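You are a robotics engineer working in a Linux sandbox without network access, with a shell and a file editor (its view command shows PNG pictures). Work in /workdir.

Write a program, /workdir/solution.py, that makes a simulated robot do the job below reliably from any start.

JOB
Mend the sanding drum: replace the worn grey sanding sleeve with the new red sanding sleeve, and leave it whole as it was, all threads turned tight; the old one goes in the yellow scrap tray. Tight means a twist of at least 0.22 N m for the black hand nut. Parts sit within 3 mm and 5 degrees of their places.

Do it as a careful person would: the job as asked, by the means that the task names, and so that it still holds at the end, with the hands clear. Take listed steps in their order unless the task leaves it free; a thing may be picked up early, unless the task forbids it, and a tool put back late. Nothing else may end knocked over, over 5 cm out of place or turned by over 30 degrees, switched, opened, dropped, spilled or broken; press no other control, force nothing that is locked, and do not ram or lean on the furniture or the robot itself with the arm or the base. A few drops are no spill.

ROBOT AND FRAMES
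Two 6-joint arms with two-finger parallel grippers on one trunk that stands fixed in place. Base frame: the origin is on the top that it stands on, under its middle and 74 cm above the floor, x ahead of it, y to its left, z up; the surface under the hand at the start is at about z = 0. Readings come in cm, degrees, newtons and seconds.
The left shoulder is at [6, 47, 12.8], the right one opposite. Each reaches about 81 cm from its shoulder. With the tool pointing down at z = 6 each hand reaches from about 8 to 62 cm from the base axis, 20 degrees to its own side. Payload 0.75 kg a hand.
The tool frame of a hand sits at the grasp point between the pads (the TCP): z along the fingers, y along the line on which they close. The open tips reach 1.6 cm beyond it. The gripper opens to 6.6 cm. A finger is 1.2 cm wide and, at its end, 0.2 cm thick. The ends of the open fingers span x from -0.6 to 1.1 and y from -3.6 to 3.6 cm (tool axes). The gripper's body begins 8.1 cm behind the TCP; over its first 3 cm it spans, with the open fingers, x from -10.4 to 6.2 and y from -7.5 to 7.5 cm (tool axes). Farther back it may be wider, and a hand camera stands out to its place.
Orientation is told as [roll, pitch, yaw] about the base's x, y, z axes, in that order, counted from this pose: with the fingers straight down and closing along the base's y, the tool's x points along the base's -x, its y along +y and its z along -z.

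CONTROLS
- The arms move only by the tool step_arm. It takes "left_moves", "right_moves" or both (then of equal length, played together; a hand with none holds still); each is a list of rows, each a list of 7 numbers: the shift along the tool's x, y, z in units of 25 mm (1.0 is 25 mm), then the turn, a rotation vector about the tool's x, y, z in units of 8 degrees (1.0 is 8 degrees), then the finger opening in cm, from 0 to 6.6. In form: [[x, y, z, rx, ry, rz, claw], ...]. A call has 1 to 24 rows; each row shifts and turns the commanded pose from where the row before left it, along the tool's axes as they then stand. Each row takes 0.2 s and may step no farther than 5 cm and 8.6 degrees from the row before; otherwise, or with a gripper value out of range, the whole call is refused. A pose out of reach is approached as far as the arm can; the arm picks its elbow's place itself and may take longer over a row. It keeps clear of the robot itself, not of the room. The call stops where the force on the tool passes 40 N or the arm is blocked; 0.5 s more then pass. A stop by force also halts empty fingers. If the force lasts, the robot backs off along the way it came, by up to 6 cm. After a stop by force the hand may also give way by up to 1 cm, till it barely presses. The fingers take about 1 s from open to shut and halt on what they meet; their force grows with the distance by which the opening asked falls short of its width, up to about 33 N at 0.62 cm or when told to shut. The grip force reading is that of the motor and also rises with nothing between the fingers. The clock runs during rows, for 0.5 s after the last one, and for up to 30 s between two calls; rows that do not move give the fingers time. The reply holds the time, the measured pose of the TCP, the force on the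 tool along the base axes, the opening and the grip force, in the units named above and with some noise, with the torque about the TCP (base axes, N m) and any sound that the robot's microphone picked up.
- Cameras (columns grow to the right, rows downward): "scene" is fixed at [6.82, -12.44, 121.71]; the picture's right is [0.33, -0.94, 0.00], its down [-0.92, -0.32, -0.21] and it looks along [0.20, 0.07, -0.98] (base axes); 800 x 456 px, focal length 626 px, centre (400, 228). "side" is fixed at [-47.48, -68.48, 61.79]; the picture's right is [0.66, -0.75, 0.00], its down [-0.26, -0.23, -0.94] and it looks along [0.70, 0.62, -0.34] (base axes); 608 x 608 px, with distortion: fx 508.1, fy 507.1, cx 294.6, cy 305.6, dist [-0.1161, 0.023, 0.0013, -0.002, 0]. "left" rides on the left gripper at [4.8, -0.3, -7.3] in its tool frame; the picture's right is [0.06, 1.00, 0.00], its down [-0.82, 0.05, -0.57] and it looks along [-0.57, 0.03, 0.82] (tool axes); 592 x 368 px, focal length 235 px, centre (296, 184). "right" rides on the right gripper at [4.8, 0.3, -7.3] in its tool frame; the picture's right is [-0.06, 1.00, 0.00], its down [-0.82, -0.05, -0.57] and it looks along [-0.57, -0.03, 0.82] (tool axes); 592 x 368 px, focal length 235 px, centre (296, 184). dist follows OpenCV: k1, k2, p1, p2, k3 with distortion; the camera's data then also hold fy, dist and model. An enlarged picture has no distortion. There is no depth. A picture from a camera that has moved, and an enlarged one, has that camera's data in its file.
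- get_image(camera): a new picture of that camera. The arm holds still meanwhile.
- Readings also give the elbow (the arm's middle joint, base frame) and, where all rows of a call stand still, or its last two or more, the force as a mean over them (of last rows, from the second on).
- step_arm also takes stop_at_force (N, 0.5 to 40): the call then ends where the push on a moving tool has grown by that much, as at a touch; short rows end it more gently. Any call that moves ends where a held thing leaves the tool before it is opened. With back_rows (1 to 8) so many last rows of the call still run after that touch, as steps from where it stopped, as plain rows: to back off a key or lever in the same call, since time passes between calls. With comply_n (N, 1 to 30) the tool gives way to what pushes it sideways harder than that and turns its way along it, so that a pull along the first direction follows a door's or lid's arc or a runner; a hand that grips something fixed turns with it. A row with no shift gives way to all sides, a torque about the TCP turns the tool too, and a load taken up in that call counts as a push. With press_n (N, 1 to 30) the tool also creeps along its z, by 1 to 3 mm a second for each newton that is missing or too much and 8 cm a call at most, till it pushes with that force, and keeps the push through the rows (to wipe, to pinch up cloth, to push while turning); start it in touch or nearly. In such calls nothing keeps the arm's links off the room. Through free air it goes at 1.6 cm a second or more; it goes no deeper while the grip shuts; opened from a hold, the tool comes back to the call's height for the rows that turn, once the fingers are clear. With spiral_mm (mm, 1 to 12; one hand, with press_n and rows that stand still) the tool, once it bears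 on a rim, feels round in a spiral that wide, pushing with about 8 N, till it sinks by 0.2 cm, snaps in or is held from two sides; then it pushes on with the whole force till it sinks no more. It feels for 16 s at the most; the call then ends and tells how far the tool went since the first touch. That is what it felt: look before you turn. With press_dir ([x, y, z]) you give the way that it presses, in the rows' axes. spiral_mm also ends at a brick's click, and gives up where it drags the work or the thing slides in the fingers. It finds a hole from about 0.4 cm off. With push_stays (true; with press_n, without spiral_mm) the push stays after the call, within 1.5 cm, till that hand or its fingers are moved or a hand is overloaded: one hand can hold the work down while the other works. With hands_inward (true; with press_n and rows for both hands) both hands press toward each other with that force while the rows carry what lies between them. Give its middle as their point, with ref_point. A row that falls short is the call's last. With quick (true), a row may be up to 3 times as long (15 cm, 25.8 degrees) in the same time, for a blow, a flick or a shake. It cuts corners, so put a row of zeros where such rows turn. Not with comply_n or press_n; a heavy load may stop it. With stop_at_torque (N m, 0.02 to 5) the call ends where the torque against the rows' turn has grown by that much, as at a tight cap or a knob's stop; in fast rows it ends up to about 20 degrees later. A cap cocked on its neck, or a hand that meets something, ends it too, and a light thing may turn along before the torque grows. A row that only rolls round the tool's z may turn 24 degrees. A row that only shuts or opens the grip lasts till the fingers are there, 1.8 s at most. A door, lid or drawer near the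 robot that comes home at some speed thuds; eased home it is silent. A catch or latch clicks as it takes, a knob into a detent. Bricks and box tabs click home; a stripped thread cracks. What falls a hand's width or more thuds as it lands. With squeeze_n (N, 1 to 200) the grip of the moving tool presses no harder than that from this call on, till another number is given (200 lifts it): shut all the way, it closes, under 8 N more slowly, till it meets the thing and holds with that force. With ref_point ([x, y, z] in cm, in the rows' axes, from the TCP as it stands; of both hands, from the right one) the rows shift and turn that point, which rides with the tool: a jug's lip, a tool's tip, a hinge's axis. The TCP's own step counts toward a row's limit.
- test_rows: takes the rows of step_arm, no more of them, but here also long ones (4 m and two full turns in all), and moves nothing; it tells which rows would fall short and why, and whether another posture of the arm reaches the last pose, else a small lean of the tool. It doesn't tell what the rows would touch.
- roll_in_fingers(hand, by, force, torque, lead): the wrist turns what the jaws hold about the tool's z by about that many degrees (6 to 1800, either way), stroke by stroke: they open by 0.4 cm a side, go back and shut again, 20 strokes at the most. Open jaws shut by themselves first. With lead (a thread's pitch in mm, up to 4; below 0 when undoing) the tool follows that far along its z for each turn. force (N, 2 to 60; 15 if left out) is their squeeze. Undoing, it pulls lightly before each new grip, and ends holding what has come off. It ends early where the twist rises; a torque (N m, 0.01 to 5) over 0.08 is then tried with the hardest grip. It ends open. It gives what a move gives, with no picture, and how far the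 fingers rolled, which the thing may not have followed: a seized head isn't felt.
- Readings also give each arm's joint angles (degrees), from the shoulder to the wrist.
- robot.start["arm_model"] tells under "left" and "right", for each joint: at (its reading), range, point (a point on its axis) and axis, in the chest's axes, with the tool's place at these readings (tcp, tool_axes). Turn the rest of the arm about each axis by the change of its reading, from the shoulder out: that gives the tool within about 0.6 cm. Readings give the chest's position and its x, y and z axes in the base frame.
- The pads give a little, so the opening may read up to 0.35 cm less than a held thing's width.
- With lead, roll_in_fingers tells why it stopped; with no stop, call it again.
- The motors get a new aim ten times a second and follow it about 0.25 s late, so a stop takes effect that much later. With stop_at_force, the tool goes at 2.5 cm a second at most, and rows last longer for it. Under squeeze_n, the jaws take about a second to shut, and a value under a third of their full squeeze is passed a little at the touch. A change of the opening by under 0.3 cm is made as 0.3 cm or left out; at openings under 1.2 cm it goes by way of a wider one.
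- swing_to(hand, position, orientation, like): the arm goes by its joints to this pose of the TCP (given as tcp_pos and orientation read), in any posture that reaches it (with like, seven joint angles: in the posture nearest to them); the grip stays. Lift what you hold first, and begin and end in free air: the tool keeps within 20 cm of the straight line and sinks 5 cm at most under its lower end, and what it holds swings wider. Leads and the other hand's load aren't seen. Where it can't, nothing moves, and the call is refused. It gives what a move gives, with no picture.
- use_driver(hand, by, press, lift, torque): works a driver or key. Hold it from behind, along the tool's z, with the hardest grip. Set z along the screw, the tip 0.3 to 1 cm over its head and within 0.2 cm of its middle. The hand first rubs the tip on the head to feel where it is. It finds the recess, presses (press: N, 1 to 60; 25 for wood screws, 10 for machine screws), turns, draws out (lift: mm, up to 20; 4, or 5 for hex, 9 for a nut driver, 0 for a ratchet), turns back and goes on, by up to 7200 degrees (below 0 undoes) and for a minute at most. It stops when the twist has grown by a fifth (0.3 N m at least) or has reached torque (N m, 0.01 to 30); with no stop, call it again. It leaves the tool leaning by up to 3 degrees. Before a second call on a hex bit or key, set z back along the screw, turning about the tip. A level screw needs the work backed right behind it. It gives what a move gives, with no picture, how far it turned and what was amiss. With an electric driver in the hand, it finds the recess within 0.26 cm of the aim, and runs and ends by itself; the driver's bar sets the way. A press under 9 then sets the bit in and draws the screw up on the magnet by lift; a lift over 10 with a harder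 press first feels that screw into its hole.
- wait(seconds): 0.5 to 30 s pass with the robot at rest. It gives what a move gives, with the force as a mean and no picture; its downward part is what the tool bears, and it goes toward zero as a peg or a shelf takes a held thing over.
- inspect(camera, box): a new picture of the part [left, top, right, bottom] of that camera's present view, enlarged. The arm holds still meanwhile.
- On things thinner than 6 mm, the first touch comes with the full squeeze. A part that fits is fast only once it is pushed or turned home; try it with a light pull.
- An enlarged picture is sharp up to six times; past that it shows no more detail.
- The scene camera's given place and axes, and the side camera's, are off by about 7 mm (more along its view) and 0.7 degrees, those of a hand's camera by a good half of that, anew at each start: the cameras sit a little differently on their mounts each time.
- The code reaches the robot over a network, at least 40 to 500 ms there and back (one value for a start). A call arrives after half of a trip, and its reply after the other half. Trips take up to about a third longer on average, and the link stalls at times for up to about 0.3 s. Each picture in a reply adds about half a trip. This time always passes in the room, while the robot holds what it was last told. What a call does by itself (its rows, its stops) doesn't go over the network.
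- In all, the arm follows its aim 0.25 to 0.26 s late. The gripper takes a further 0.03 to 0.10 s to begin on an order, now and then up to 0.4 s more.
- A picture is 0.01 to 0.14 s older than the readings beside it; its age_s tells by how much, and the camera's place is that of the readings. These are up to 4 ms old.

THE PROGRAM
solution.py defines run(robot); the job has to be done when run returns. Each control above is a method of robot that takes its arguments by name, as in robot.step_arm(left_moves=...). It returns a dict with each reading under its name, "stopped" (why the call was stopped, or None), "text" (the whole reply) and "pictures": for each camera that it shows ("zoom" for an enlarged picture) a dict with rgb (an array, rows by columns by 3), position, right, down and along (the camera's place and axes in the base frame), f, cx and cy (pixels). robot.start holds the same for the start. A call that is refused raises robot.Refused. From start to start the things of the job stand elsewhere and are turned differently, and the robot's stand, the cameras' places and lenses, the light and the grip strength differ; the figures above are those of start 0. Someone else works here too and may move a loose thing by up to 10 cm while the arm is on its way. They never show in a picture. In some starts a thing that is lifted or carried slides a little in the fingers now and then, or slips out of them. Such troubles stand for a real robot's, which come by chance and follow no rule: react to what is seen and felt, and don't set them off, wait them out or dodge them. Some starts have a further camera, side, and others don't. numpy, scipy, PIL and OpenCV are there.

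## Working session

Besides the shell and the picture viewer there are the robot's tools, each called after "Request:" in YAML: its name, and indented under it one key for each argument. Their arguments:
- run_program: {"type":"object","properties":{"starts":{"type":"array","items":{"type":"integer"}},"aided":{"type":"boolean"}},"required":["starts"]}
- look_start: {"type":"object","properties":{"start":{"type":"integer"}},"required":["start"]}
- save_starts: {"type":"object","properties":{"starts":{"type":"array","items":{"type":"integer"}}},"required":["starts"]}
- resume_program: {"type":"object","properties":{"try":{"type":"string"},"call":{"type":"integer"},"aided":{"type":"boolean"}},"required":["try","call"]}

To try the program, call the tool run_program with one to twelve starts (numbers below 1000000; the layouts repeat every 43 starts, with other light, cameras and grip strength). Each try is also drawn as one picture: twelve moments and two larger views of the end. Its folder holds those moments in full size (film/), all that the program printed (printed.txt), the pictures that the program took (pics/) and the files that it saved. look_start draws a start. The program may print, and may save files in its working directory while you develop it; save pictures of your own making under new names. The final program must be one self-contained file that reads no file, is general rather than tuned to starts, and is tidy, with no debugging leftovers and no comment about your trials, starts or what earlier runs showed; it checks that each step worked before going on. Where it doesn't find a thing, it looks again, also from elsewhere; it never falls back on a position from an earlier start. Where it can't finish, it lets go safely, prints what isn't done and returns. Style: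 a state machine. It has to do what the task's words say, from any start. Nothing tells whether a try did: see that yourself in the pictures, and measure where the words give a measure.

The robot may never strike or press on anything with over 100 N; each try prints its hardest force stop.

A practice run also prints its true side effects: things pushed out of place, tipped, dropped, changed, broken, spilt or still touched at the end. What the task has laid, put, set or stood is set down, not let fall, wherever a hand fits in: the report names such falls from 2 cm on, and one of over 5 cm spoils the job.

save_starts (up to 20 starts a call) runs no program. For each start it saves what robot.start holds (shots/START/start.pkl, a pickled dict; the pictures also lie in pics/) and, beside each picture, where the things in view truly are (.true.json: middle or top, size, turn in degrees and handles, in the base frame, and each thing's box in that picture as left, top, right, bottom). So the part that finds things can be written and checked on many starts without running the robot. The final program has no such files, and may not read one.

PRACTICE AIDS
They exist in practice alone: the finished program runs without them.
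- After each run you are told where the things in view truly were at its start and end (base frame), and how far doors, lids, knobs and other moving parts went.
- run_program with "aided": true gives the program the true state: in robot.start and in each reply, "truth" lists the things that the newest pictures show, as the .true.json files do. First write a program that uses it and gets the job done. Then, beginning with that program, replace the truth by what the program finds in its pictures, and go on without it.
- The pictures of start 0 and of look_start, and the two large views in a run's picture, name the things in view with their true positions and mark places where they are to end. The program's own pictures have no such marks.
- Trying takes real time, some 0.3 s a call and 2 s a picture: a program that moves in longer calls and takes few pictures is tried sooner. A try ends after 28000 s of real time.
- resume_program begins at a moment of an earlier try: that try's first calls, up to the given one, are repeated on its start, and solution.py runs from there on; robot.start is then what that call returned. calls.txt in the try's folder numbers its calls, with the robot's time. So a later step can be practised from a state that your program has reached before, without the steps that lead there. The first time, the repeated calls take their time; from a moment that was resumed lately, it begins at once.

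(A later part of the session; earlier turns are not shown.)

View /workdir/viz/a.png

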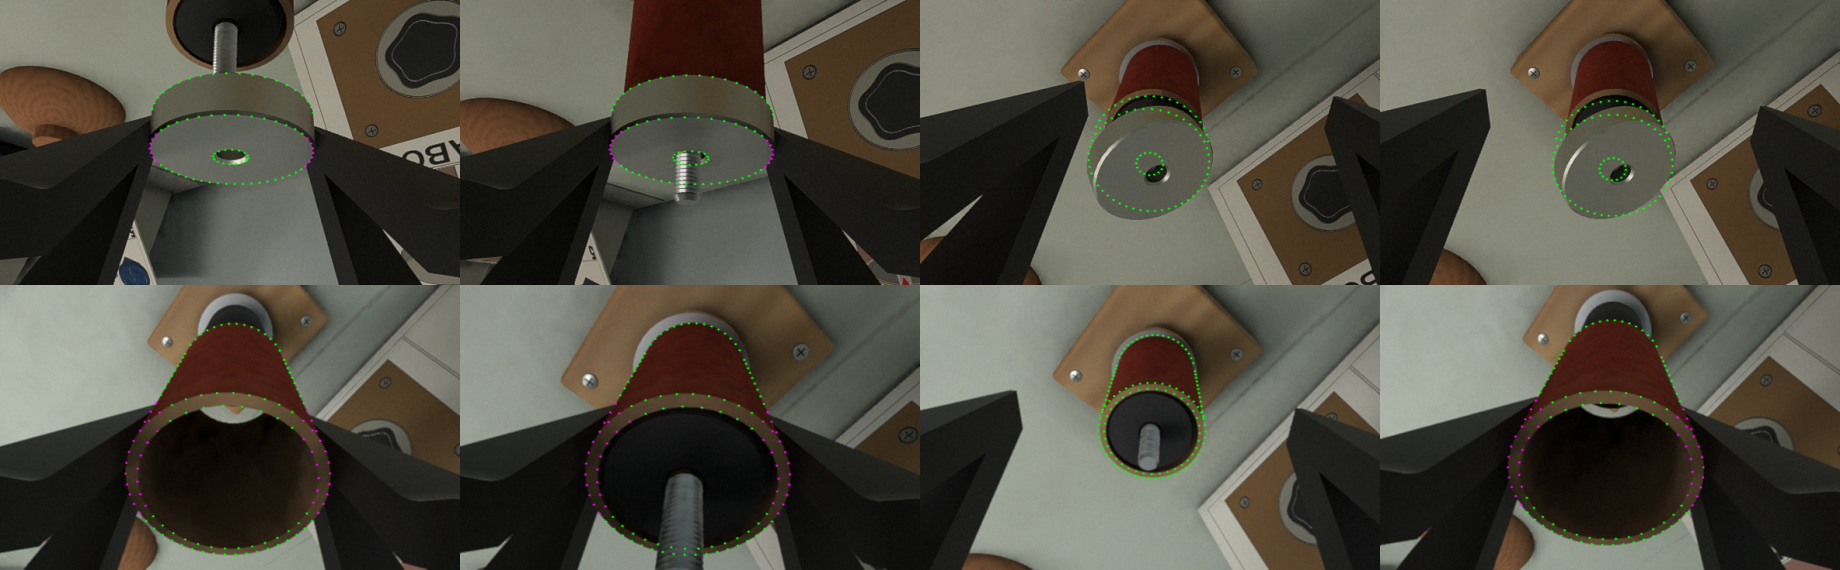

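```bash
cd /workdir && wc -l src/*.py && cat src/p40_job.py
```

```text
   50 src/dev.py
   13 src/dev_aim.py
   20 src/dev_drop.py
    7 src/dev_find.py
   33 src/dev_flange.py
   22 src/dev_rim.py
   95 src/p10_base.py
  313 src/p20_vision.py
  115 src/p25_search.py
  123 src/p28_parts.py
  301 src/p30_arm.py
  604 src/p40_job.py
 1696 total
# ---------------------------------------------------------------- the job

# Corners of the open hand, in the tool's frame.
HAND = np.array([(x, side * y, z) for side in (-1, 1) for x, y, z in [
    (0.4, 3.6, 1.6), (1.5, 5.2, -2), (-1.5, 5.2, -2), (2.2, 6.8, -5.3), (-2.7, 6.8, -5.3), (3, 7.5, -8.1),
    (-3, 7.5, -8.1), (3, 4, -8.1), (-3, 4, -8.1), (-3, 1, -8.1), (6.2, 2, -7), (4, 2, -6.3), (6.5, 2, -10),
    (-10.4, 1.5, -10.5), (-7, 1.5, -10.5)]])
# Hand poses to see the drum from: outward, sideways, height, yaw, lean.
SIGHTS = [(-4, 0, 28, 0, 0), (-1, 0, 23, -70, 0), (-1, 0, 23, 70, 0), (-10, 0, 22, 0, 0),
          (-3, -10, 23, 50, 0), (-4, 9, 23, -50, 0), (0, 0, 23, 0, 24), (0, 0, 22, 0, 0)]
CLEAR = 19.0       # the empty fingers pass over the whole drum above this height
CARRY = 16.3       # and what they carry passes over the bare spindle above this one
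STROKE = 160.0     # a stroke turns the wrist from one side of its middle to the other by this much
NUT_GRIP = 3.0     # the TCP's height over the nut's underside while turning it
TIGHTEN_TO = 0.42  # N m beyond friction
TIGHT = 0.28
STEPS = ["find_drum", "unscrew_nut", "park_nut", "park_flange", "scrap_old_sleeve", "fit_new_sleeve",
         "fit_flange", "fit_nut", "screw_nut_down", "tighten_nut", "inspect_work"]


class Job:
    """A state machine: each state does one step, checks it and names the next."""

    def __init__(self, robot):
        self.troubles = (Trouble, robot.Refused)
        self.arm = Arm(robot)
        self.parts = self.nut, self.flange, self.old, self.new = Nut(), Flange(), WornSleeve(), NewSleeve()
        self.drum = self.tray = self.room = None
        self.friction = 0.0
        self.failures = 0
        self.stops = []

    def run(self):
        state = self.find_drum
        for _ in range(60):
            try:
                if self.failures:
                    self.recover()
                if self.failures == 3:
                    self.put_aside()
                trace("state", state.__name__)  # DEV
                state, self.failures = state(), 0
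            except self.troubles as trouble:
                self.failures += 1
                print(f"{state.__name__}: {trouble}")
                trace("TROUBLE", state.__name__, trouble)  # DEV
            if state is None:
                print("The drum has its new sleeve, the nut is tight and the old sleeve is in the tray.")
                return
            if self.failures > 7:
                break
        self.give_up()
        print("Not done:", ", ".join(STEPS[STEPS.index(state.__name__):]).replace("_", " "))

    def recover(self):
        """Note what has left the fingers, and draw the hand up."""
        arm = self.arm
        self.stops.append(arm.goal)
        arm.send([arm.command] * 5)
        for part in self.parts:
            if part.held is not None and arm.width < part.radius:
                part.near, part.held = part.middle(arm.tool() @ part.held), None
                trace("LOST", part.name, part.near)  # DEV
        if self.in_hand() is None:
            arm.grip(OPEN)
        arm.anchor()
        arm.move(arm.overhead(arm.goal, max(arm.height(), self.level())), step=1.0)

    def put_aside(self):
        """Set down what is held, if anything, so that it can be taken afresh."""
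        part = self.in_hand()
        if part is not None:
            self.set_down(part, self.bring_over(part, self.free_spot()))

    def give_up(self):
        """Set down what is still held, and leave the hand clear."""
        for _ in range(3):
            try:
                self.recover()
                self.put_aside()
                self.recover()
                return
            except self.troubles as trouble:
                print(f"letting go: {trouble}")

    # ------------------------------------------------------------ states

    def find_drum(self):
        arm = self.arm
        scene = arm.first["scene"]
        if self.failures:
            arm.travel(pose(arm.chain.shoulder * [1, 1, 0] + [25, 0, 32], DOWN), 30)
            scene = arm.look(camera="scene")
        found = peaks(drum_score(scene), 0.3)
        if not found:
            raise Trouble("the drum isn't in sight")
        seen_at = found[self.failures // 2 % len(found)][1]
        self.drum = self.sight_drum(seen_at)
        scene.camera = shifted(scene.camera, self.drum - seen_at)
        self.room = room_on_bench(scene)
        self.tray = next((place for _, place in peaks(tray_score(scene), 0.3)), self.drum)
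        found = peaks(self.new.score(scene) * (self.before_leaflet() > 0), 0.2)
        self.new.near = found[0][1] if found else self.drum
        for part in self.nut, self.flange, self.old:
            part.near = self.drum
        return self.unscrew_nut

    def unscrew_nut(self):
        arm, nut = self.arm, self.nut
        if nut.held is not None or not self.on_drum(nut):
            return self.park_nut
        z = nut.place[2, 3]
        self.reach_nut(z)
        for _ in range(14):
            self.regrip_nut(z, -STROKE)
            self.check(arm.roll(STROKE, PITCH * STROKE / 180))
            z += PITCH * STROKE / 180
            if z > NUT_SEAT + 0.7 and arm.creep(arm.height() + 1.2, push=7):
                break
        else:
            raise Trouble("the nut doesn't come off")
        nut.place, nut.held = None, pose(UP * NUT_GRIP, DOWN)
        arm.move(shifted(arm.goal, UP * 3), step=0.7)
        self.check(arm.roll(0))
        self.measure(nut)
        return self.park_nut

    def park_nut(self):
        if self.nut.held is None and self.on_drum(self.nut):
            return self.unscrew_nut
        self.park(self.nut)
        return self.park_flange

    def park_flange(self):
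        self.park(self.flange)
        return self.scrap_old_sleeve

    def scrap_old_sleeve(self):
        self.scrap(self.old)
        return self.fit_new_sleeve

    def fit_new_sleeve(self):
        self.fit(self.new, FLANGE_SEAT, 0.25)
        return self.fit_flange

    def fit_flange(self):
        self.fit(self.flange, SPINDLE_TOP, 0.4)
        return self.fit_nut

    def fit_nut(self):
        self.fit(self.nut, SPINDLE_TOP, 1.1)
        return self.screw_nut_down

    def screw_nut_down(self):
        arm, nut = self.arm, self.nut
        if not self.on_drum(nut):
            return self.fit_nut
        z, running = nut.place[2, 3], [0.08]
        self.reach_nut(z)
        for stroke in range(10):
            self.regrip_nut(z, STROKE)
            if stroke < 2:
                arm.creep(arm.height() - 0.5, push=3)
            stop = arm.roll(-STROKE, -PITCH * STROKE / 180, rate=15, stop_at_torque=0.22)
            z = max(NUT_SEAT, z - PITCH * STROKE / 180)
            trace("stroke", stop, np.degrees(arm.q[5]), arm.reply["left_moment"])  # DEV
            if stop and "torque" in stop:
                break
            self.check(stop)
            running.append(arm.reply["left_moment"][2])
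        else:
            raise Trouble("the nut doesn't run down its thread")
        self.friction = np.median(running)
        return self.tighten_nut

    def tighten_nut(self):
        arm = self.arm
        if self.failures:
            self.reach_nut(NUT_SEAT)
        self.regrip_nut(NUT_SEAT, 20, squeeze=200)
        readings, twists = [0.0], []
        for angle in np.arange(17, -50, -3):
            self.check(arm.roll(angle))
            readings.append(arm.reply["left_moment"][2] - self.friction)
            twists.append(np.mean(readings[-2:]))
            if twists[-1] > TIGHTEN_TO or len(twists) > np.argmax(twists) + 5 and max(twists) > TIGHT:
                break
        trace("twists", self.friction, np.array(twists), np.degrees(arm.q[5]))  # DEV
        arm.grip(OPEN)
        arm.move(shifted(arm.goal, UP * 5), step=1.0)
        if max(twists) < TIGHT:
            raise Trouble("the nut isn't tight yet")
        return self.inspect_work

    def inspect_work(self):
        if not self.on_drum(self.nut) or self.nut.place[2, 3] > NUT_SEAT + 0.3:
            raise Trouble("the nut isn't down on the flange")
        self.scrap(self.old)
        self.arm.move(self.arm.overhead(self.arm.goal, 30))
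        return None

    # ------------------------------------------------------------ looking

    def sight_drum(self, near):
        """Look at the drum from all round and calibrate the arm on it. Returns its place."""
        arm, sightings, agreeing = self.arm, [], 0
        bearing = arm.bearing(near)
        arm.travel(self.vantage(near, 4), 28)
        arm.find_fingers()
        found = peaks(drum_score(arm.look()) * (np.linalg.norm(GRID - near[:2], axis=-1) < 12), 0.3, 1)
        if not found:
            raise Trouble("the drum isn't where it seemed to be")
        near = found[0][1]
        drum = pose(near)
        for out, side, z, yaw, lean in SIGHTS:
            place = drum[:3, 3] + turn(UP * np.radians(bearing)) @ [out, side, z]
            arm.travel(pose(place, hand_down(bearing + yaw, lean)), z - 2)
            view = arm.look(carry(drum, UP * 10), 15 if sightings else 22)
            T, share = fit_drum(view, drum)
            if share > 0.62:
                sightings.append((view.q, inverse(view.camera) @ T))
                drum, agreeing = arm.calibrate(sightings, near)
                trace("cal", round(share, 2), agreeing, np.degrees(arm.offsets), drum[:3, 3])  # DEV
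        if agreeing < 5:
            raise Trouble("what looked like the drum doesn't match it")
        return drum[:3, 3]

    def upright(self, place, z=0.0):
        return pose([place[0], place[1], z], turn(UP * np.radians(self.arm.bearing(place))))

    def vantage(self, place, back, z=29.0):
        """A pose of the hand, this far back from a place, from which its camera sees it."""
        arm = self.arm
        wish = np.linalg.norm((place - arm.chain.shoulder)[:2]) - back
        far = np.clip(wish, 25, 46)
        bearing = np.clip(arm.bearing(place), np.interp(far, [30, 40], [-95, -80]), 0)
        at = arm.chain.shoulder * [1, 1, 0] + turn(UP * np.radians(bearing)) @ [far, 0, z]
        return arm.overhead(pose(at, hand_down(bearing)), z, np.degrees(np.arctan2(min(0, wish - far), z)))

    def sweep(self, near):
        """Wide pictures from above a place, and then from all over the bench."""
        shoulder = self.arm.chain.shoulder * [1, 1, 0]
        places = [shoulder + turn(UP * np.radians(bearing)) @ [far, 0, 0]
                  for far in (30, 48) for bearing in (-15, -40, -60, -78)]
        for place in [near] + sorted(places, key=lambda place: np.linalg.norm(place - near)):
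            self.arm.travel(self.vantage(place, 7), self.level())
            yield self.arm.look()

    def on_drum(self, part):
        """Whether the part sits on the drum, at any height; notes its place if so."""
        self.arm.travel(self.vantage(self.drum, 4, 22), self.level())
        view = self.arm.look(self.drum + UP * (part.seat + part.height - 0.5), 13)
        heights = np.arange(part.seat, max(part.seat + 1.7, 13 if part.seat < 5 else 0), 0.55)
        quality, T = part.fit(view, [self.upright(self.drum, z) for z in heights], [0.08, 0.08, 0.4, 1, 1, 10])
        compare(f"on drum {quality:.2f}", part, T, view)  # DEV
        part.place = self.upright(self.drum, T[2, 3]) if quality > 0.45 else None
        return part.place is not None

    def before_leaflet(self):
        """For every cell, about how far it lies in front of the leaflet behind the drum."""
        return self.drum[0] + 9.5 - GRID[..., 0]

    def near_drum(self, part):
        return np.linalg.norm((part.near - self.drum)[:2]) < 3

    def find(self, part):
        """Look for a part on the drum, where it was last seen, and then all over the bench."""
        if self.near_drum(part) and self.on_drum(part):
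            return
        likely = 1 / (1 + (np.linalg.norm(GRID - part.near[:2], axis=-1) / 30) ** 2)
        likely *= np.linalg.norm(GRID, axis=-1) > MAST_R + 2
        if self.failures < 2:
            likely *= self.before_leaflet() > 0
        for view in self.sweep(part.near):
            for _, place in peaks(part.score(view) * likely, 0.15):
                T = self.sight(part, self.upright(place))
                if T is not None and self.confirm(part, T):
                    return
        raise Trouble(f"the {part.name} isn't in sight")

    def sight(self, part, guess):
        """The pose of the part if a close look shows it near the guess, or None."""
        middle = part.middle(guess)
        view = self.arm.look(middle, 12)
        quality, T = part.standing(view, self.upright(middle))
        if quality < 0.75:
            quality, T = max((quality, T), part.fallen(view, middle), key=lambda fit: fit[0])
        compare(f"sight {quality:.2f}", part, T, view)  # DEV
        shown = np.mean(view.usable(view.project(carry(T, part.points))))
        return T if quality > 0.5 and shown > 0.7 else None

    def confirm(self, part, T):
        """Whether the part shows at the same place from elsewhere, unlike a picture of it."""
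        arm = self.arm
        aside = 9 * turn(UP * np.radians(arm.bearing(T[:3, 3])))[:, 1]
        aside *= np.sign(aside @ (T[:3, 3] - arm.tool()[:3, 3]))
        arm.travel(self.vantage(T[:3, 3] + aside, 7), self.level())
        again = self.sight(part, T)
        if again is not None and np.linalg.norm((part.middle(again) - part.middle(T))[:2]) < 0.8:
            part.place = again if tilt_of(again) > 30 else self.upright(again[:3, 3])
        return part.place is not None

    def find_tray(self):
        """Look for the tray, at first from beside it, where what is held doesn't hide it."""
        shoulder = self.arm.chain.shoulder * [1, 1, 0]
        aside = 12 / np.linalg.norm(self.tray - shoulder) * np.sign(-45 - self.arm.bearing(self.tray))
        for view in self.sweep(shoulder + turn(UP * aside) @ (self.tray - shoulder)):
            self.hide_held(view)
            for score, place in peaks(tray_score(view), 0.15, 1):
                self.tray = place
                trace("tray", score, place, SPY.where("tray")["centre"])  # DEV
                return
        raise Trouble("the tray isn't in sight")

    def tray_is_filled(self):
        self.find_tray()
        return tray_filled(next(self.sweep(self.tray)), self.tray)

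    def hide_held(self, view):
        part = self.in_hand()
        if part is not None:
            view.hide(carry(view.tool @ part.held, part.points), 0.025)
        return view

    def measure(self, part):
        """See how the part lies in the fingers now."""
        arm = self.arm
        if arm.width < part.radius:
            raise Trouble(f"the {part.name} has left the fingers")
        view = arm.look(carry(arm.tool() @ part.held, UP * 0.6 * part.height), 9)
        T = view.tool @ part.held
        slides = np.array([0, -0.1, -0.2, -0.3, 0.1]) * max(part.height, 4)
        guesses = [shifted(T, UP * slide) for slide in slides]
        slack = [0.3, 0.05, 0.5, 0.7, 1.5 if part is self.nut else 5, 10]
        quality, seen = part.fit(view, guesses, slack)
        if quality < 0.6:
            pinch = view.tool @ pose(PINCH - UP * 0.5)
            guesses = [pinch @ pose(rotation=turn([0, angle, 0])) @ inverse(pinch) @ guess
                       for angle in np.radians(np.arange(-40, 41, 8)) for guess in guesses]
            quality, seen = part.fit(view, guesses, slack)
        change = twist_of(inverse(T) @ seen)
        compare(f"held {quality:.2f} {change[:3]} {np.degrees(change[3:5])}", part, seen, view)  # DEV
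        if quality < 0.4:
            raise Trouble(f"the {part.name} doesn't lie in the fingers as it should")
        part.held = inverse(view.tool) @ seen @ pose(rotation=turn(-UP * change[5]))

    # ------------------------------------------------------------ handling

    def check(self, stop):
        if stop:
            raise Trouble(f"the arm stopped: {stop}")

    def in_hand(self):
        return next((part for part in self.parts if part.held is not None), None)

    def on_bench(self):
        return [part for part in self.parts if part.place is not None and part.place[2, 3] < 4]

    def level(self):
        """The height of the TCP at which the hand, with what it holds, passes over everything."""
        part = self.in_hand()
        if part is None:
            return CLEAR + TIP
        return CARRY + max(TIP, carry(part.held, part.points)[:, 2].max())

    def clearance(self, T, part):
        """The least distance of the hand at the pose T from what stands round the part, and from
        the leaflet that may slope up behind it."""
        posts = [(0, 0, MAST_R + 2, 90)]
        if np.linalg.norm((T[:3, 3] - self.drum)[:2]) > 3:
            posts += [(*self.drum[:2], FLANGE_R, SPINDLE_TOP)]
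            posts += [(*(self.drum[:2] + np.multiply(k, SCREW_AT)), 1.8, BASE_TOP)
                      for k in product(np.linspace(-1, 1, 5), repeat=2)]
        if np.linalg.norm((T[:3, 3] - self.tray)[:2]) > 5:
            posts += [(*self.tray[:2], 8.5, TRAY_RIM)]
        posts += [(*other.place[:2, 3], other.radius, other.place[2, 3] + other.height)
                  for other in self.on_bench() if other is not part]
        posts, points = np.array(posts), carry(T, HAND)[:, None]
        beside = np.linalg.norm(points[..., :2] - posts[:, :2], axis=-1) - posts[:, 2]
        leaflet = 0.8 * (max(self.drum[0] + 6, T[0, 3] + 3) + 0.7 * points[..., 2] - points[..., 0])
        return min(np.min(np.maximum(beside, points[..., 2] - posts[:, 3])), leaflet.min())

    def choose(self, part, options, rise):
        """Of the options (cost, pose of the hand, ...), the best that the arm can come down to,
        away from poses in which it has been stopped."""
        def cost(option):
            stops = sum(np.linalg.norm(twist_of(inverse(stop) @ option[1]) / [4, 4, 4, 0.2, 0.2, 0.2]) < 1
                        for stop in self.stops)
            return option[0] + 3 * stops - 3 * min(2, self.clearance(option[1], part))
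        for option in sorted(options, key=cost):
            if all(self.arm.posture(shifted(option[1], UP * up)) is not None for up in (0, rise)):
                trace("plan", part.name, round(option[0], 1), round(self.clearance(option[1], part), 1), np.degrees(self.arm.posture(option[1])).round())  # DEV
                return option[1:]
        raise Trouble(f"the arm can't reach far enough for the {part.name}")

    def plan_grasp(self, part):
        """The pose to grip a part in, and how far above it the fingers are clear of the part."""
        place, options = part.place[:3, 3], []
        rise = max(part.height, SPINDLE_TOP - place[2] if place[2] > 4 else 0) + 1.5 - part.pinches[0]
        for lean in (0, 12, 24, 36):
            for yaw in range(-150, 151, 30):
                for rank, pinch in enumerate(part.pinches):
                    R = hand_down(self.arm.bearing(place) + yaw, lean)
                    T = pose(place + UP * (pinch + 0.5 * np.sin(np.radians(lean))) - R @ PINCH, R)
                    options.append((lean / 20 + abs(yaw) / 150 + 0.4 * rank, T))
        return self.choose(part, options, rise)[0], rise

    def plan_release(self, part, place, rotation, held):
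        """Of the part's poses that rest at a place, with any yaw and at worst a little tipped,
        the best for a hand that holds it so."""
        options = []
        for yaw, tip in product(range(-150, 181, 30), (0, 12)):
            spin = Rotation.from_euler("zyz", [yaw, tip, self.arm.bearing(place)], degrees=True).as_matrix()
            target = shifted(part.resting(place, spin @ rotation), UP * place[2])
            options.append((abs(yaw) / 150 + 2 * tip, target @ inverse(held), target))
        return self.choose(part, options, 5.5)[1]

    def hold(self, part):
        """Have the part upright in the fingers, picking it up from wherever it is."""
        arm = self.arm
        if part.held is not None:
            return
        for _ in range(5):
            if part.place is None:
                self.find(part)
            if tilt_of(part.place) < 30:
                break
            self.turn_up(part)
        else:
            raise Trouble(f"the {part.name} doesn't stay upright")
        T, rise = self.plan_grasp(part)
        arm.travel(shifted(T, UP * rise), self.level())
        arm.settle(0.15, 0.3)
        place, part.near, part.place = part.place, part.place[:3, 3], None
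        if place[2, 3] < 4:
            seen = self.sight(part, place)
            if seen is None or tilt_of(seen) > 30:
                part.place = seen
                raise Trouble(f"the {part.name} isn't as it was")
            T, place = shifted(T, seen[:3, 3] - place[:3, 3]), seen
            arm.move(shifted(T, UP * rise))
        self.close_on(part, T)
        T = arm.tool()
        part.held = inverse(T) @ pose(place[:3, 3], turn(UP * np.arctan2(-T[0, 1], T[1, 1])))
        part.held[1, 3] = 0
        if place[2, 3] > 4:
            entry = FLANGE_SEAT if part.seat < 5 else SPINDLE_TOP
            if not arm.creep(arm.height() + entry + 0.6 - place[2, 3], push=8, step=0.6):
                part.held = None
                raise Trouble(f"the {part.name} sticks on the drum")
        else:
            arm.move(shifted(arm.goal, UP * 4), step=1.0)
        self.measure(part)

    def close_on(self, part, T):
        """Come down to the pose T and shut the fingers on the part."""
        arm = self.arm
        arm.move(shifted(T, UP), step=1.0)
        arm.settle(0.1, 0.3)
        if not arm.creep(T[2, 3], point=PINCH) and arm.height() > T[2, 3] + 0.3:
            raise Trouble(f"the fingers met something at the {part.name}")
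        if abs(arm.grip(0, part.squeeze) - 2 * part.radius + 0.2) > 0.45:
            raise Trouble(f"the fingers missed the {part.name}")

    def turn_up(self, part):
        """Put a fallen part on a free spot, turned toward upright by about a right angle at most.

        The hand leans one way to take it and the other way to put it down. Where the arm can't
        lean so, the part is only laid down afresh, pointing where it can.
        """
        arm, options = self.arm, []
        lying, part.near, part.place = part.place, part.middle(part.place), None
        tilt, waist = tilt_of(lying), carry(lying, UP * part.waist)
        heading = np.degrees(np.arctan2(lying[1, 2], lying[0, 2]))
        headings = range(0, 360, 30) if tilt > 135 else [heading, heading + 180][:1 + part.reversible]
        for heading, yaw, step in product(headings, (0, 180), (min(tilt, 95), 0)):
            axes = Rotation.from_euler("yz", [tilt, heading], degrees=True).as_matrix()
            R = hand_down(heading, -step / 2) @ turn(UP * np.radians(yaw))
            T = pose(waist + R[:, 2] * min(1.2, waist[2] - 0.6, part.waist - 0.2) - R @ PINCH, R)
            options.append((-step / 20, T, pose(waist - axes[:, 2] * part.waist, axes), step))
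        T, lying, step = self.choose(part, options, 6)
        arm.travel(shifted(T, UP * 6), self.level())
        arm.settle(0.15, 0.3)
        self.close_on(part, T)
        part.held = inverse(arm.tool()) @ lying
        arm.move(shifted(arm.goal, UP * 6), step=1.0)
        later = None if step else part.held @ pose(rotation=turn([0, -np.pi / 4, 0]))
        axes = turn([0, np.radians(tilt - step), 0])
        self.set_down(part, self.bring_over(part, self.free_spot(), axes, later))
        part.place = None

    def hand_for(self, part, place, z):
        """The hand's pose that has the held part upright over a place, at the height z."""
        return self.upright(place, z) @ inverse(part.held)

    def let_go(self, part, place):
        part.held, part.place, part.near = None, place, place[:3, 3]
        self.arm.grip(OPEN)
        self.arm.move(shifted(self.arm.goal, UP * (part.height + 3)), step=1.0)

    def bring_over(self, part, place, rotation=np.eye(3), later=None):
        """Carry a part to just above a place, turned to suit this hold or a later one.
        Returns the part's pose down there."""
        target = self.plan_release(part, place, rotation, part.held if later is None else later)
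        self.arm.travel(shifted(target, UP * 5.5) @ inverse(part.held), self.level())
        return target

    def set_down(self, part, target):
        arm = self.arm
        T = target @ inverse(part.held)
        arm.move(shifted(T, UP * 1.5), step=1.0)
        arm.settle(0.15, 0.3)
        arm.creep(T[2, 3] - 1.2, push=4)
        trace("put", arm.height() - T[2, 3])  # DEV
        if arm.height() > T[2, 3] + 1.2:
            raise Trouble(f"the {part.name} met something on its way down")
        self.let_go(part, at_height(pose((arm.tool() @ part.held)[:3, 3], target[:3, :3]), target[2, 3]))

    def free_spot(self):
        """The freest spot of the bench that is easy to reach, in front of the leaflet."""
        room = np.minimum(np.minimum(self.room, 10), self.before_leaflet() - 0.5)
        for part in self.on_bench():
            room = np.minimum(room, np.linalg.norm(GRID - part.place[:2, 3], axis=-1) - part.radius)
        reach = np.linalg.norm(GRID - self.arm.chain.shoulder[:2], axis=-1)
        away = np.linalg.norm(GRID - self.drum[:2], axis=-1)
        return peaks(room - 0.05 * away - np.maximum(0, abs(reach - 38) - 9), -99, 1)[0][1]

    def park(self, part):
        self.hold(part)
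        target = self.bring_over(part, self.free_spot())
        self.measure(part)
        self.set_down(part, target)

    def scrap(self, part):
        """Stand the part in the tray, unless it is there."""
        if part.held is None and not self.near_drum(part) and self.tray_is_filled():
            return
        self.find_tray()
        self.hold(part)
        outward = (self.tray - self.arm.chain.shoulder) * [1, 1, 0]
        farther = unit(outward) * np.clip(24 - np.linalg.norm(outward), 0, 2.2)
        target = self.bring_over(part, self.tray + farther + UP * TRAY_FLOOR)
        self.measure(part)
        below = peaks(tray_score(self.hide_held(self.arm.look())), 0.1, 1)
        trace("below", below, self.tray)  # DEV
        if not below or np.linalg.norm(below[0][1] - self.tray) > 3:
            raise Trouble("the tray isn't where it was")
        self.set_down(part, target)
        if not self.tray_is_filled():
            part.place = None
            raise Trouble(f"the {part.name} isn't in the tray")

    def fit(self, part, entry, slack):
        """Lower a part onto the drum, and check that it sits within slack of its seat."""
        arm = self.arm
        self.hold(part)
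        aim = self.drum + 0.1 * (part.misses > 1) * turn(UP * 2.4 * part.misses)[0]
        arm.travel(self.hand_for(part, aim, SPINDLE_TOP + 3), self.level())
        self.measure(part)
        for z in sorted({SPINDLE_TOP + 1.2, entry + 1.2}, reverse=True):
            arm.move(self.hand_for(part, aim, z), step=0.7)
            arm.settle(0.1, 0.3)
        self.measure(part)
        arm.move(self.hand_for(part, aim, entry + 1.2))
        arm.settle(0.05, 0.3)
        seat, top = [self.hand_for(part, aim, z)[2, 3] for z in (part.seat, entry)]
        lower = partial(arm.creep, point=part.held[:3, 3])
        inside = lower(top - 1.0)
        if arm.height() > top - 0.5:
            arm.wiggle()
            trace("wiggled", arm.height() - top, arm.force)  # DEV
            inside = lower(top - 1.0)
        if inside:
            lower(seat - 0.3, step=0.5)
        self.measure(part)
        rest = arm.tool() @ part.held
        trace("fit", part.name, rest[2, 3] - part.seat)  # DEV
        if rest[2, 3] > entry - 0.5 or tilt_of(rest) > 9:
            part.misses += 1
            raise Trouble(f"the {part.name} doesn't go on")
        self.let_go(part, self.upright(self.drum, rest[2, 3]))
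        if not self.on_drum(part) or part.place[2, 3] > part.seat + slack:
            raise Trouble(f"the {part.name} doesn't sit in its place")

    def reach_nut(self, z):
        """Bring the open fingers down round the nut, which is at the height z on the spindle."""
        T = pose(self.drum + UP * (z + NUT_GRIP), hand_down(self.arm.bearing(self.drum)))
        self.arm.travel(shifted(T, UP * 3.2), self.level())
        self.arm.settle(0.15, 0.3)
        self.arm.move(T, step=0.7)

    def regrip_nut(self, z, angle, squeeze=25):
        arm = self.arm
        arm.grip(5.4)
        self.check(arm.roll(angle))
        arm.goal = pose(self.drum + UP * (z + NUT_GRIP), arm.goal[:3, :3])
        arm.settle(0.08, 0.25)
        if abs(arm.grip(0, squeeze) - 2 * self.nut.radius + 0.2) > 0.45:
            raise Trouble("the fingers missed the nut")


def run(robot):
    robot = spy_on(robot)  # DEV
    Job(robot).run()
```

```bash
cd /workdir && cat src/p10_base.py src/p30_arm.py
```

```text
"""Replace the worn sleeve of the sanding drum with the new one.

The left arm does the work. Lengths are in cm, poses are 4 x 4 matrices in the base frame, and
a part's own frame has its origin in the middle of its underside, with z along its axis.
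"""
from functools import partial
from itertools import product

import cv2
import numpy as np
from scipy.ndimage import gaussian_filter1d
from scipy.optimize import least_squares
from scipy.spatial.transform import Rotation

# Sizes of the parts, and their heights on the drum.
BASE_HALF, BASE_TOP = (4.48, 4.98), 3.0
SCREW_AT, SCREW_R = (3.31, 3.81), 0.375
SLEEVE_R, SLEEVE_BORE, SLEEVE_H, SLEEVE_SEAT = 2.3, 2.05, 7.5, 4.6
FLANGE_R, FLANGE_BORE, FLANGE_H, FLANGE_SEAT = 2.5, 0.54, 1.2, 12.1
CHAMFER = 0.06
NUT_R, NUT_LOBE, NUT_CROWN, NUT_H, NUT_SEAT = 1.85, 0.081, 0.815, 3.3, 13.3
HUB_R, HUB_H = 1.1, 1.91
NUT_PHASES = np.radians([0, 12, 24, 36, 48, 60])
SPINDLE_TOP, PITCH = 14.9, 0.125
TRAY_HALF, TRAY_RIM, TRAY_FLOOR = 6.5, 3.5, 0.4
TIP = 1.6  # how far the finger tips reach beyond the TCP
PINCH = np.array([0.35, 0.0, TIP])  # the middle between the finger tips, in the tool's frame
OPEN = 6.6
UPPER_ARM, FOOT, MAST_R = 30.0, 10.0, 4.5
DOWN = np.diag([-1.0, 1.0, -1.0])
UP = np.array([0.0, 0.0, 1.0])


class Trouble(Exception):
    """A step cannot be finished."""


# ---------------------------------------------------------------- geometry

def pose(position=(0, 0, 0), rotation=np.eye(3)):
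    T = np.eye(4)
    T[:3, :3], T[:3, 3] = rotation, position
    return T


def inverse(T):
    return pose(-T[:3, :3].T @ T[:3, 3], T[:3, :3].T)


def turn(rotvec):
    return Rotation.from_rotvec(rotvec).as_matrix()


def rotvec_of(R):
    return Rotation.from_matrix(R).as_rotvec()


def twist(v):
    """The pose made of the shift v[:3] and the rotation vector v[3:]."""
    return pose(v[:3], turn(v[3:6]))


def twist_of(T):
    return np.r_[T[:3, 3], rotvec_of(T[:3, :3])]


def carry(T, points):
    return np.asarray(points) @ T[:3, :3].T + T[:3, 3]


def shifted(T, by):
    return pose(T[:3, 3] + by, T[:3, :3])


def at_height(T, z):
    return pose([T[0, 3], T[1, 3], z], T[:3, :3])


def unit(v):
    return v / np.linalg.norm(v, axis=-1, keepdims=True)


def angle_between(a, b):
    return np.degrees(np.arccos(np.clip(unit(a) @ unit(b), -1, 1)))


def tilt_of(T):
    return angle_between(T[:3, 2], UP)


def hand_down(yaw, lean=0.0):
    """Fingers down, the camera behind them as seen along yaw, tips leaning out that way (deg)."""
    return turn(UP * np.radians(yaw)) @ turn([0, -np.radians(lean), 0]) @ DOWN


# ---------------------------------------------------------------- the arm

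class Chain:
    """The left arm's kinematics, from the robot's own model."""

    def __init__(self, start):
        model = start["arm_model"]["left"]
        self.used = [i for i, axis in enumerate(model["axis"]) if np.linalg.norm(axis) > 0.5]
        chest = pose(start["chest position"], np.transpose(start["chest axes"]))
        self.home = np.radians(model["at"])[self.used]
        self.limits = np.radians(model["range"])[self.used]
        self.points = carry(chest, model["point"])[self.used]
        self.axes = unit(np.array(model["axis"])[self.used] @ chest[:3, :3].T)
        tool_axes = Rotation.from_matrix(np.transpose(model["tool_axes"])).as_matrix()
        self.tool = chest @ pose(model["tcp"], tool_axes)
        self.shoulder = self.points[1]

    def forward(self, q):
        """The tool's pose and the Jacobian at these joint angles."""
        T, axes, points = np.eye(4), [], []
        for axis, point, R in zip(self.axes, self.points, turn(self.axes * (q - self.home)[:, None])):
            axes.append(T[:3, :3] @ axis)
            points.append(carry(T, point))
            T = T @ pose(point - R @ point, R)
        T = T @ self.tool
        return T, np.c_[np.cross(axes, T[:3, 3] - np.array(points)), axes].T

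    def solve(self, T, q):
        """The joint angles near q that put the tool at T, or None."""
        for _ in range(40):
            now, J = self.forward(q)
            miss = np.r_[T[:3, 3] - now[:3, 3], rotvec_of(T[:3, :3] @ now[:3, :3].T)]
            step = np.linalg.lstsq(J, miss, rcond=None)[0]
            q = q + step / max(1, np.abs(step).max() / 0.3)
            if np.abs(miss).max() < 1e-4:
                return q
        return None


class Arm:
    """Moves the left hand to true poses, allowing for joint offsets, sag and friction.

    goal is the pose wanted, and lead is what the joints must be told beyond it to get there.
    """

    def __init__(self, robot):
        self.robot = robot
        self.chain = Chain(robot.start)
        self.offsets, self.shift = np.zeros(6), np.zeros(3)
        self.claw = OPEN
        self.drag = {1: [], -1: []}
        self.take(robot.start)
        self.anchor()
        self.first = {name: View(robot.start["pictures"][name]) for name in ("left", "scene")}
        self.told_mount = inverse(self.chain.forward(self.q)[0]) @ self.first["left"].camera
        self.mount = self.fingers_mount = self.told_mount

    def take(self, reply):
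        """Note the readings of a reply."""
        self.reply = reply
        axes = Rotation.from_euler("xyz", reply["left_orientation"], degrees=True).as_matrix() @ DOWN
        rough = np.radians(reply["left_joint angles"])[self.chain.used]
        fine = self.chain.solve(pose(reply["left_tcp_pos"], axes), rough)
        self.q = rough if fine is None else fine
        self.width = reply["left_grip_width"]
        self.force = np.array(reply.get("left_mean force", reply["left_ft_force"]))

    def anchor(self):
        """Go on from where the hand is, after a call that moved the command by itself."""
        self.command = self.q
        self.lead = np.zeros(6)
        self.goal = self.tool()

    def tool(self, q=None):
        """The tool's true pose."""
        return shifted(self.chain.forward((self.q if q is None else q) + self.offsets)[0], self.shift)

    def height(self):
        return self.tool()[2, 3]

    def bearing(self, place):
        """The direction from the shoulder to a place, in degrees."""
        return np.degrees(np.arctan2(*(np.asarray(place)[:2] - self.chain.shoulder[:2])[::-1]))

    def joints_for(self, T, near):
        q = self.chain.solve(shifted(T, -self.shift), near + self.offsets)
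        if q is None:
            raise Trouble("a place is out of the arm's reach")
        return q - self.offsets

    def posture(self, T):
        """The joint angles for a pose, if they leave room at every joint, keep the wrist bent and
        keep the elbow from sticking out to the left beyond the arm's foot."""
        waist = self.bearing(T[:3, 3])
        roll = (np.degrees(np.arctan2(-T[0, 1], T[1, 1])) - waist + 180) % 360 - 180
        q = self.chain.solve(shifted(T, -self.shift), np.radians([-waist, 15, 70, 0, 95, roll]))
        room = np.radians([5, 5, 24, 30, 5, 15])
        low, high = self.chain.limits.T
        if q is None or np.any((q - self.offsets < low + room) | (q - self.offsets > high - room)):
            return None
        if q[4] < np.radians(22) or UPPER_ARM * np.sin(q[1]) * np.sin(np.radians(waist)) > FOOT:
            return None
        return q - self.offsets

    def overhead(self, T, z, lean=0.0):
        """The pose T raised to the height z, with its tips leaning out by about lean degrees."""
        across = turn(UP * np.radians(self.bearing(T[:3, 3])))[:, 1]
        straight = Rotation.align_vectors([-UP], [T[:3, 2]])[0].as_matrix() @ T[:3, :3]
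        for more in (0, 8, -8, 16, -16, 24, -24, 32, -32, 40, 50):
            raised = pose([T[0, 3], T[1, 3], z], turn(-across * np.radians(lean + more)) @ straight)
            if self.posture(raised) is not None:
                return raised
        raise Trouble("a place is out of the arm's reach")

    def send(self, commands, **options):
        """Run the command through these joint angles. Returns why it stopped, or None."""
        for first in range(0, len(commands), 24):
            rows, before = [], self.chain.forward(self.command)[0]
            for q in commands[first:first + 24]:
                after = self.chain.forward(q)[0]
                step = twist_of(inverse(before) @ after)
                rows.append([float(v) for v in (*step[:3] / 2.5, *np.degrees(step[3:]) / 8, self.claw)])
                before, self.command = after, q
            self.take(self.robot.step_arm(left_moves=rows, **options))
            stop = self.reply["stopped"] or ("out of reach" in self.reply["text"] and "out of reach")
            if stop:
                self.anchor()
                return stop
        return None

    def run(self, commands, **options):
        stop = self.send(commands, **options)
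        if stop:
            raise Trouble(f"the arm stopped: {stop}")

    def move(self, goal, step=2.0, rest=2):
        """Go to a pose in a straight line."""
        q, start = self.command - self.lead, self.goal
        way, spin = goal[:3, 3] - start[:3, 3], rotvec_of(start[:3, :3].T @ goal[:3, :3])
        count = int(max(np.linalg.norm(way) / step, np.degrees(np.linalg.norm(spin)) / 7)) + 1
        commands = []
        for k in np.arange(1, count + 1) / count:
            q = self.joints_for(pose(start[:3, 3] + k * way, start[:3, :3] @ turn(k * spin)), q)
            commands.append(q + self.lead)
        self.goal = goal
        self.run(commands + commands[-1:] * rest)
        if abs(way[2]) > 3:
            self.drag[int(np.sign(way[2]))].append(-np.sign(way[2]) * self.force[2])

    def swing(self, goal):
        """Go to a pose by the joints."""
        start, end = self.command - self.lead, self.posture(goal)
        if end is None:
            raise Trouble("a place is out of the arm's reach")
        count = int(np.degrees(np.abs(end - start) @ [1.6, 1.6, 1.4, 1, 1, 1]) / 7.5) + 1
        self.goal = goal
        self.run([start + (end - start) * min(1, k / count) + self.lead for k in range(1, count + 3)])

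    def travel(self, goal, level):
        """Go to a pose, with the TCP no lower than level on the way across."""
        if self.height() < level:
            self.move(self.overhead(self.goal, level + 1))
        if goal[2, 3] >= level + 1:
            self.swing(goal)
        else:
            self.swing(self.overhead(goal, level + 1))
            self.settle(0.4, 2.0)
            self.move(goal)

    def settle(self, within=0.05, height_within=0.15, tries=8):
        """Feed the error back until the hand stands at its goal."""
        aim = self.joints_for(self.goal, self.q)
        for attempt in range(tries):
            miss = self.tool()[:3, 3] - self.goal[:3, 3]
            tilt = angle_between(self.tool()[:3, 2], self.goal[:3, 2])
            ease = 1 + attempt / 6
            if np.hypot(*miss[:2]) < within * ease and abs(miss[2]) < height_within * ease \
                    and tilt < max(0.5, 4 * within) * ease:
                break
            gain = 0.9 if attempt == 0 else np.array([0.7, 0.9, 0.6, 0.7, 0.6, 0.7])
            self.lead = np.clip(self.lead + gain * (aim - self.q), -0.07, 0.07)
            self.run([aim + self.lead] * 2)
            if self.force[2] > 15:
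                raise Trouble("the hand rests on something")

    def creep(self, z, push=6.0, step=0.25, point=(0, 0, 0)):
        """Go up or down to the height z in small steps, keeping a point of the tool on its line.

        Returns False where the force passes the joints' own friction by push before that.
        """
        way = 1 if z > self.height() else -1
        limit = push + np.median(self.drag[way] or [6.0])
        for _ in range(int((abs(z - self.height()) + 4) / step)):
            left = way * (z - self.height())
            if left < 0.06:
                break
            miss = (carry(self.goal, point) - carry(self.tool(), point)) * [1, 1, 0]
            spin = rotvec_of(self.goal[:3, :3] @ self.tool()[:3, :3].T)
            miss -= np.cross(spin, self.goal[:3, :3] @ point) * [1, 1, 0]
            mend = np.r_[0.5 * miss + UP * way * np.clip(left, 0.12, step), 0.5 * spin]
            self.run([self.command + np.linalg.solve(self.chain.forward(self.q + self.offsets)[1], mend)] * 3)
            self.goal = at_height(self.goal, self.height())
            self.lead = self.command - self.joints_for(self.goal, self.q)
            trace("creep", f"{self.height():.2f}/{self.force[2]:.0f}/{10 * np.linalg.norm(miss):.1f}")  # DEV
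            if -way * self.force[2] > limit:
                break
        return way * (z - self.height()) < 0.06

    def wiggle(self, size=0.5):
        """Spiral sideways and come back, bearing lightly on what the hand has met."""
        J = self.chain.forward(self.q + self.offsets)[1]
        relief = np.clip((self.force[2] - 9) / 35, 0, 0.2)
        middle = self.command + np.linalg.solve(J, [0, 0, relief, 0, 0, 0])
        shifts = [size * k * np.r_[np.cos(18 * k), np.sin(18 * k), 0, 0, 0, 0]
                  for k in np.linspace(0.3, 1, 21)]
        self.run([middle + np.linalg.solve(J, shift) for shift in shifts] + [middle] * 3)

    def roll(self, angle, rise=0.0, rate=20.0, **options):
        """Turn the last joint to this angle. Returns why it stopped, or None."""
        start = self.command - self.lead
        end = self.joints_for(shifted(self.goal, UP * rise), start)
        end[5] = np.radians(angle)
        count = int(np.degrees(abs(end[5] - start[5])) / rate) + 1
        self.goal = self.tool(end)
        return self.send([start + (end - start) * min(1, k / count) + self.lead
                          for k in range(1, count + 3)], **options)

    def grip(self, claw, squeeze=200):
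        """Move the fingers, a second time if something stopped them. Returns their opening."""
        self.claw = claw
        if self.send([self.command] * 3, squeeze_n=squeeze):
            self.run([self.command] * 3)
        return self.width

    def look(self, at=None, span=12.0, camera="left"):
        """A picture with its camera's true pose: all of it, or span cm round a point."""
        whole = self.first[camera]
        if at is None:
            picture = self.robot.get_image(camera=camera)["pictures"][camera]
        else:
            size = np.array(whole.rgb.shape[1::-1])
            inside = carry(inverse(self.tool() @ self.mount if camera == "left" else whole.camera), at)
            box = size / np.clip(size[1] * np.linalg.norm(inside) / (whole.f * span), 1, 5)
            corner = np.clip(whole.pixels(inside) - box / 2, 0, size - box)
            picture = self.robot.inspect(
                camera=camera, box=[int(v) for v in (*corner, *(corner + box))])["pictures"]["zoom"]
        view = View(picture)
        if camera == "left":
            q = self.chain.solve(view.camera @ inverse(self.told_mount), self.q)
            view.q = self.q = self.q if q is None else q
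            view.tool = self.tool()
            view.camera = view.tool @ self.mount
            for side in (-1, 1):
                view.hide(carry(view.tool, finger_corners(self.width, side)), 0.008)
        return view

    def find_fingers(self):
        """Correct the camera's mount by where the finger tips show in its pictures.

        The brightest of several backgrounds sets them off best.
        """
        images = []
        for angle in (-90, 90, -40, 0):
            self.roll(angle)
            view = self.look(carry(self.tool(), [0, 0, 0.5]), 7)
            images.append(view.image)
        view.image = np.max(images, 0)
        view.hidden[:] = 0
        T, share = fit_fingers(view, self.width)
        trace("fingers", share)  # DEV
        if share < 0.65:
            raise Trouble("the hand's camera doesn't show the fingers clearly")
        self.mount = self.fingers_mount = inverse(T) @ view.camera

    def calibrate(self, sightings, near):
        """Fit the joints' offsets and the camera's mount to sightings (joints, pose in the camera)
        of the drum, which stands near this place. Returns the drum's pose and how many agree."""
        def misses(x):
            self.offsets, self.shift = x[:6], UP * x[6]
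            self.mount = self.fingers_mount @ twist(x[7:13])
            out = []
            for q, seen in sightings:
                miss = twist_of(inverse(drum(x) @ top) @ self.tool(q) @ self.mount @ seen @ top)
                out += [miss[:3] / 0.04, np.degrees(miss[3:]) / 0.15]
            tips = carry(self.mount @ inverse(self.fingers_mount), UP) - UP
            return np.concatenate(out + [np.degrees(x[:6]) / [1, 0.7, 1, 3, 3, 3], x[6:7] / 0.6, tips / 0.03,
                                         np.degrees(x[10:14]) / [0.4, 0.4, 0.4, 3], x[14:] / 3])

        def drum(x):
            return pose(near + [x[14], x[15], 0], turn(UP * x[13]))

        top = pose(UP * FLANGE_SEAT)
        x = np.zeros(16)
        for loss in ("soft_l1", "cauchy"):
            x = least_squares(misses, x, loss=loss, f_scale=1.5, x_scale="jac").x
        errors = np.sqrt(np.mean(misses(x)[:6 * len(sightings)].reshape(-1, 6) ** 2, 1))
        trace("errors", errors)  # DEV
        self.goal = self.tool(self.command - self.lead)
        return drum(x), np.sum(errors < 1.8)
```

```bash
cd /workdir && ls runs | tail -30 && ls runs/029_start150 && grep -v "^ *creep" runs/029_start150/trace.txt | cut -c1-260 | sed -n '1,400p' | grep -n -A40 "state fit_flange" | head -90
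```

```text
026_start123
026_start124
027_start115
027_start117
027_start121
027_start122
028_start129
028_start130
028_start131
028_start132
028_start133
028_start134
028_start135
028_start136
028_start137
028_start138
028_start139
028_start140
029_start139
029_start141
029_start142
029_start143
029_start144
029_start145
029_start146
029_start147
029_start148
029_start149
029_start150
029_start151
calls.txt
film
film.png
pics
printed.txt
solution.py
trace.txt
views.pkl
394:# state fit_flange
395-# plan flange 0.0 2.1 [ 77.  20. 104.   2.  56.   1.]
396-249 step_arm n16  t431.3 [14.27, 7.06, 20.88] [-1.9, 0.9, -75.9] F[-1.1, 9.9, -5.1] Mz0.02 w6.59 g0.2 
397-250 step_arm n11  t434.2 [14.42, 7.31, 3.99] [-1.8, 0.9, -75.1] F[0.2, -0.5, 3.8] Mz0.01 w6.59 g0.0 
398-251 step_arm n2  t435.3 [14.42, 7.33, 3.97] [-1.7, 0.9, -75.0] F[0.8, -1.2, 1.8] Mz-0.05 w6.59 g0.0 
399-252 step_arm n2  t436.4 [14.33, 7.38, 3.99] [-2.0, 1.1, -74.9] F[1.1, -2.1, -0.3] Mz-0.02 w6.59 g0.1 
400-253 step_arm n2  t437.5 [14.34, 7.29, 3.98] [-1.9, 0.8, -74.8] F[1.2, -8.5, -0.6] Mz-0.03 w6.59 g0.1 
```

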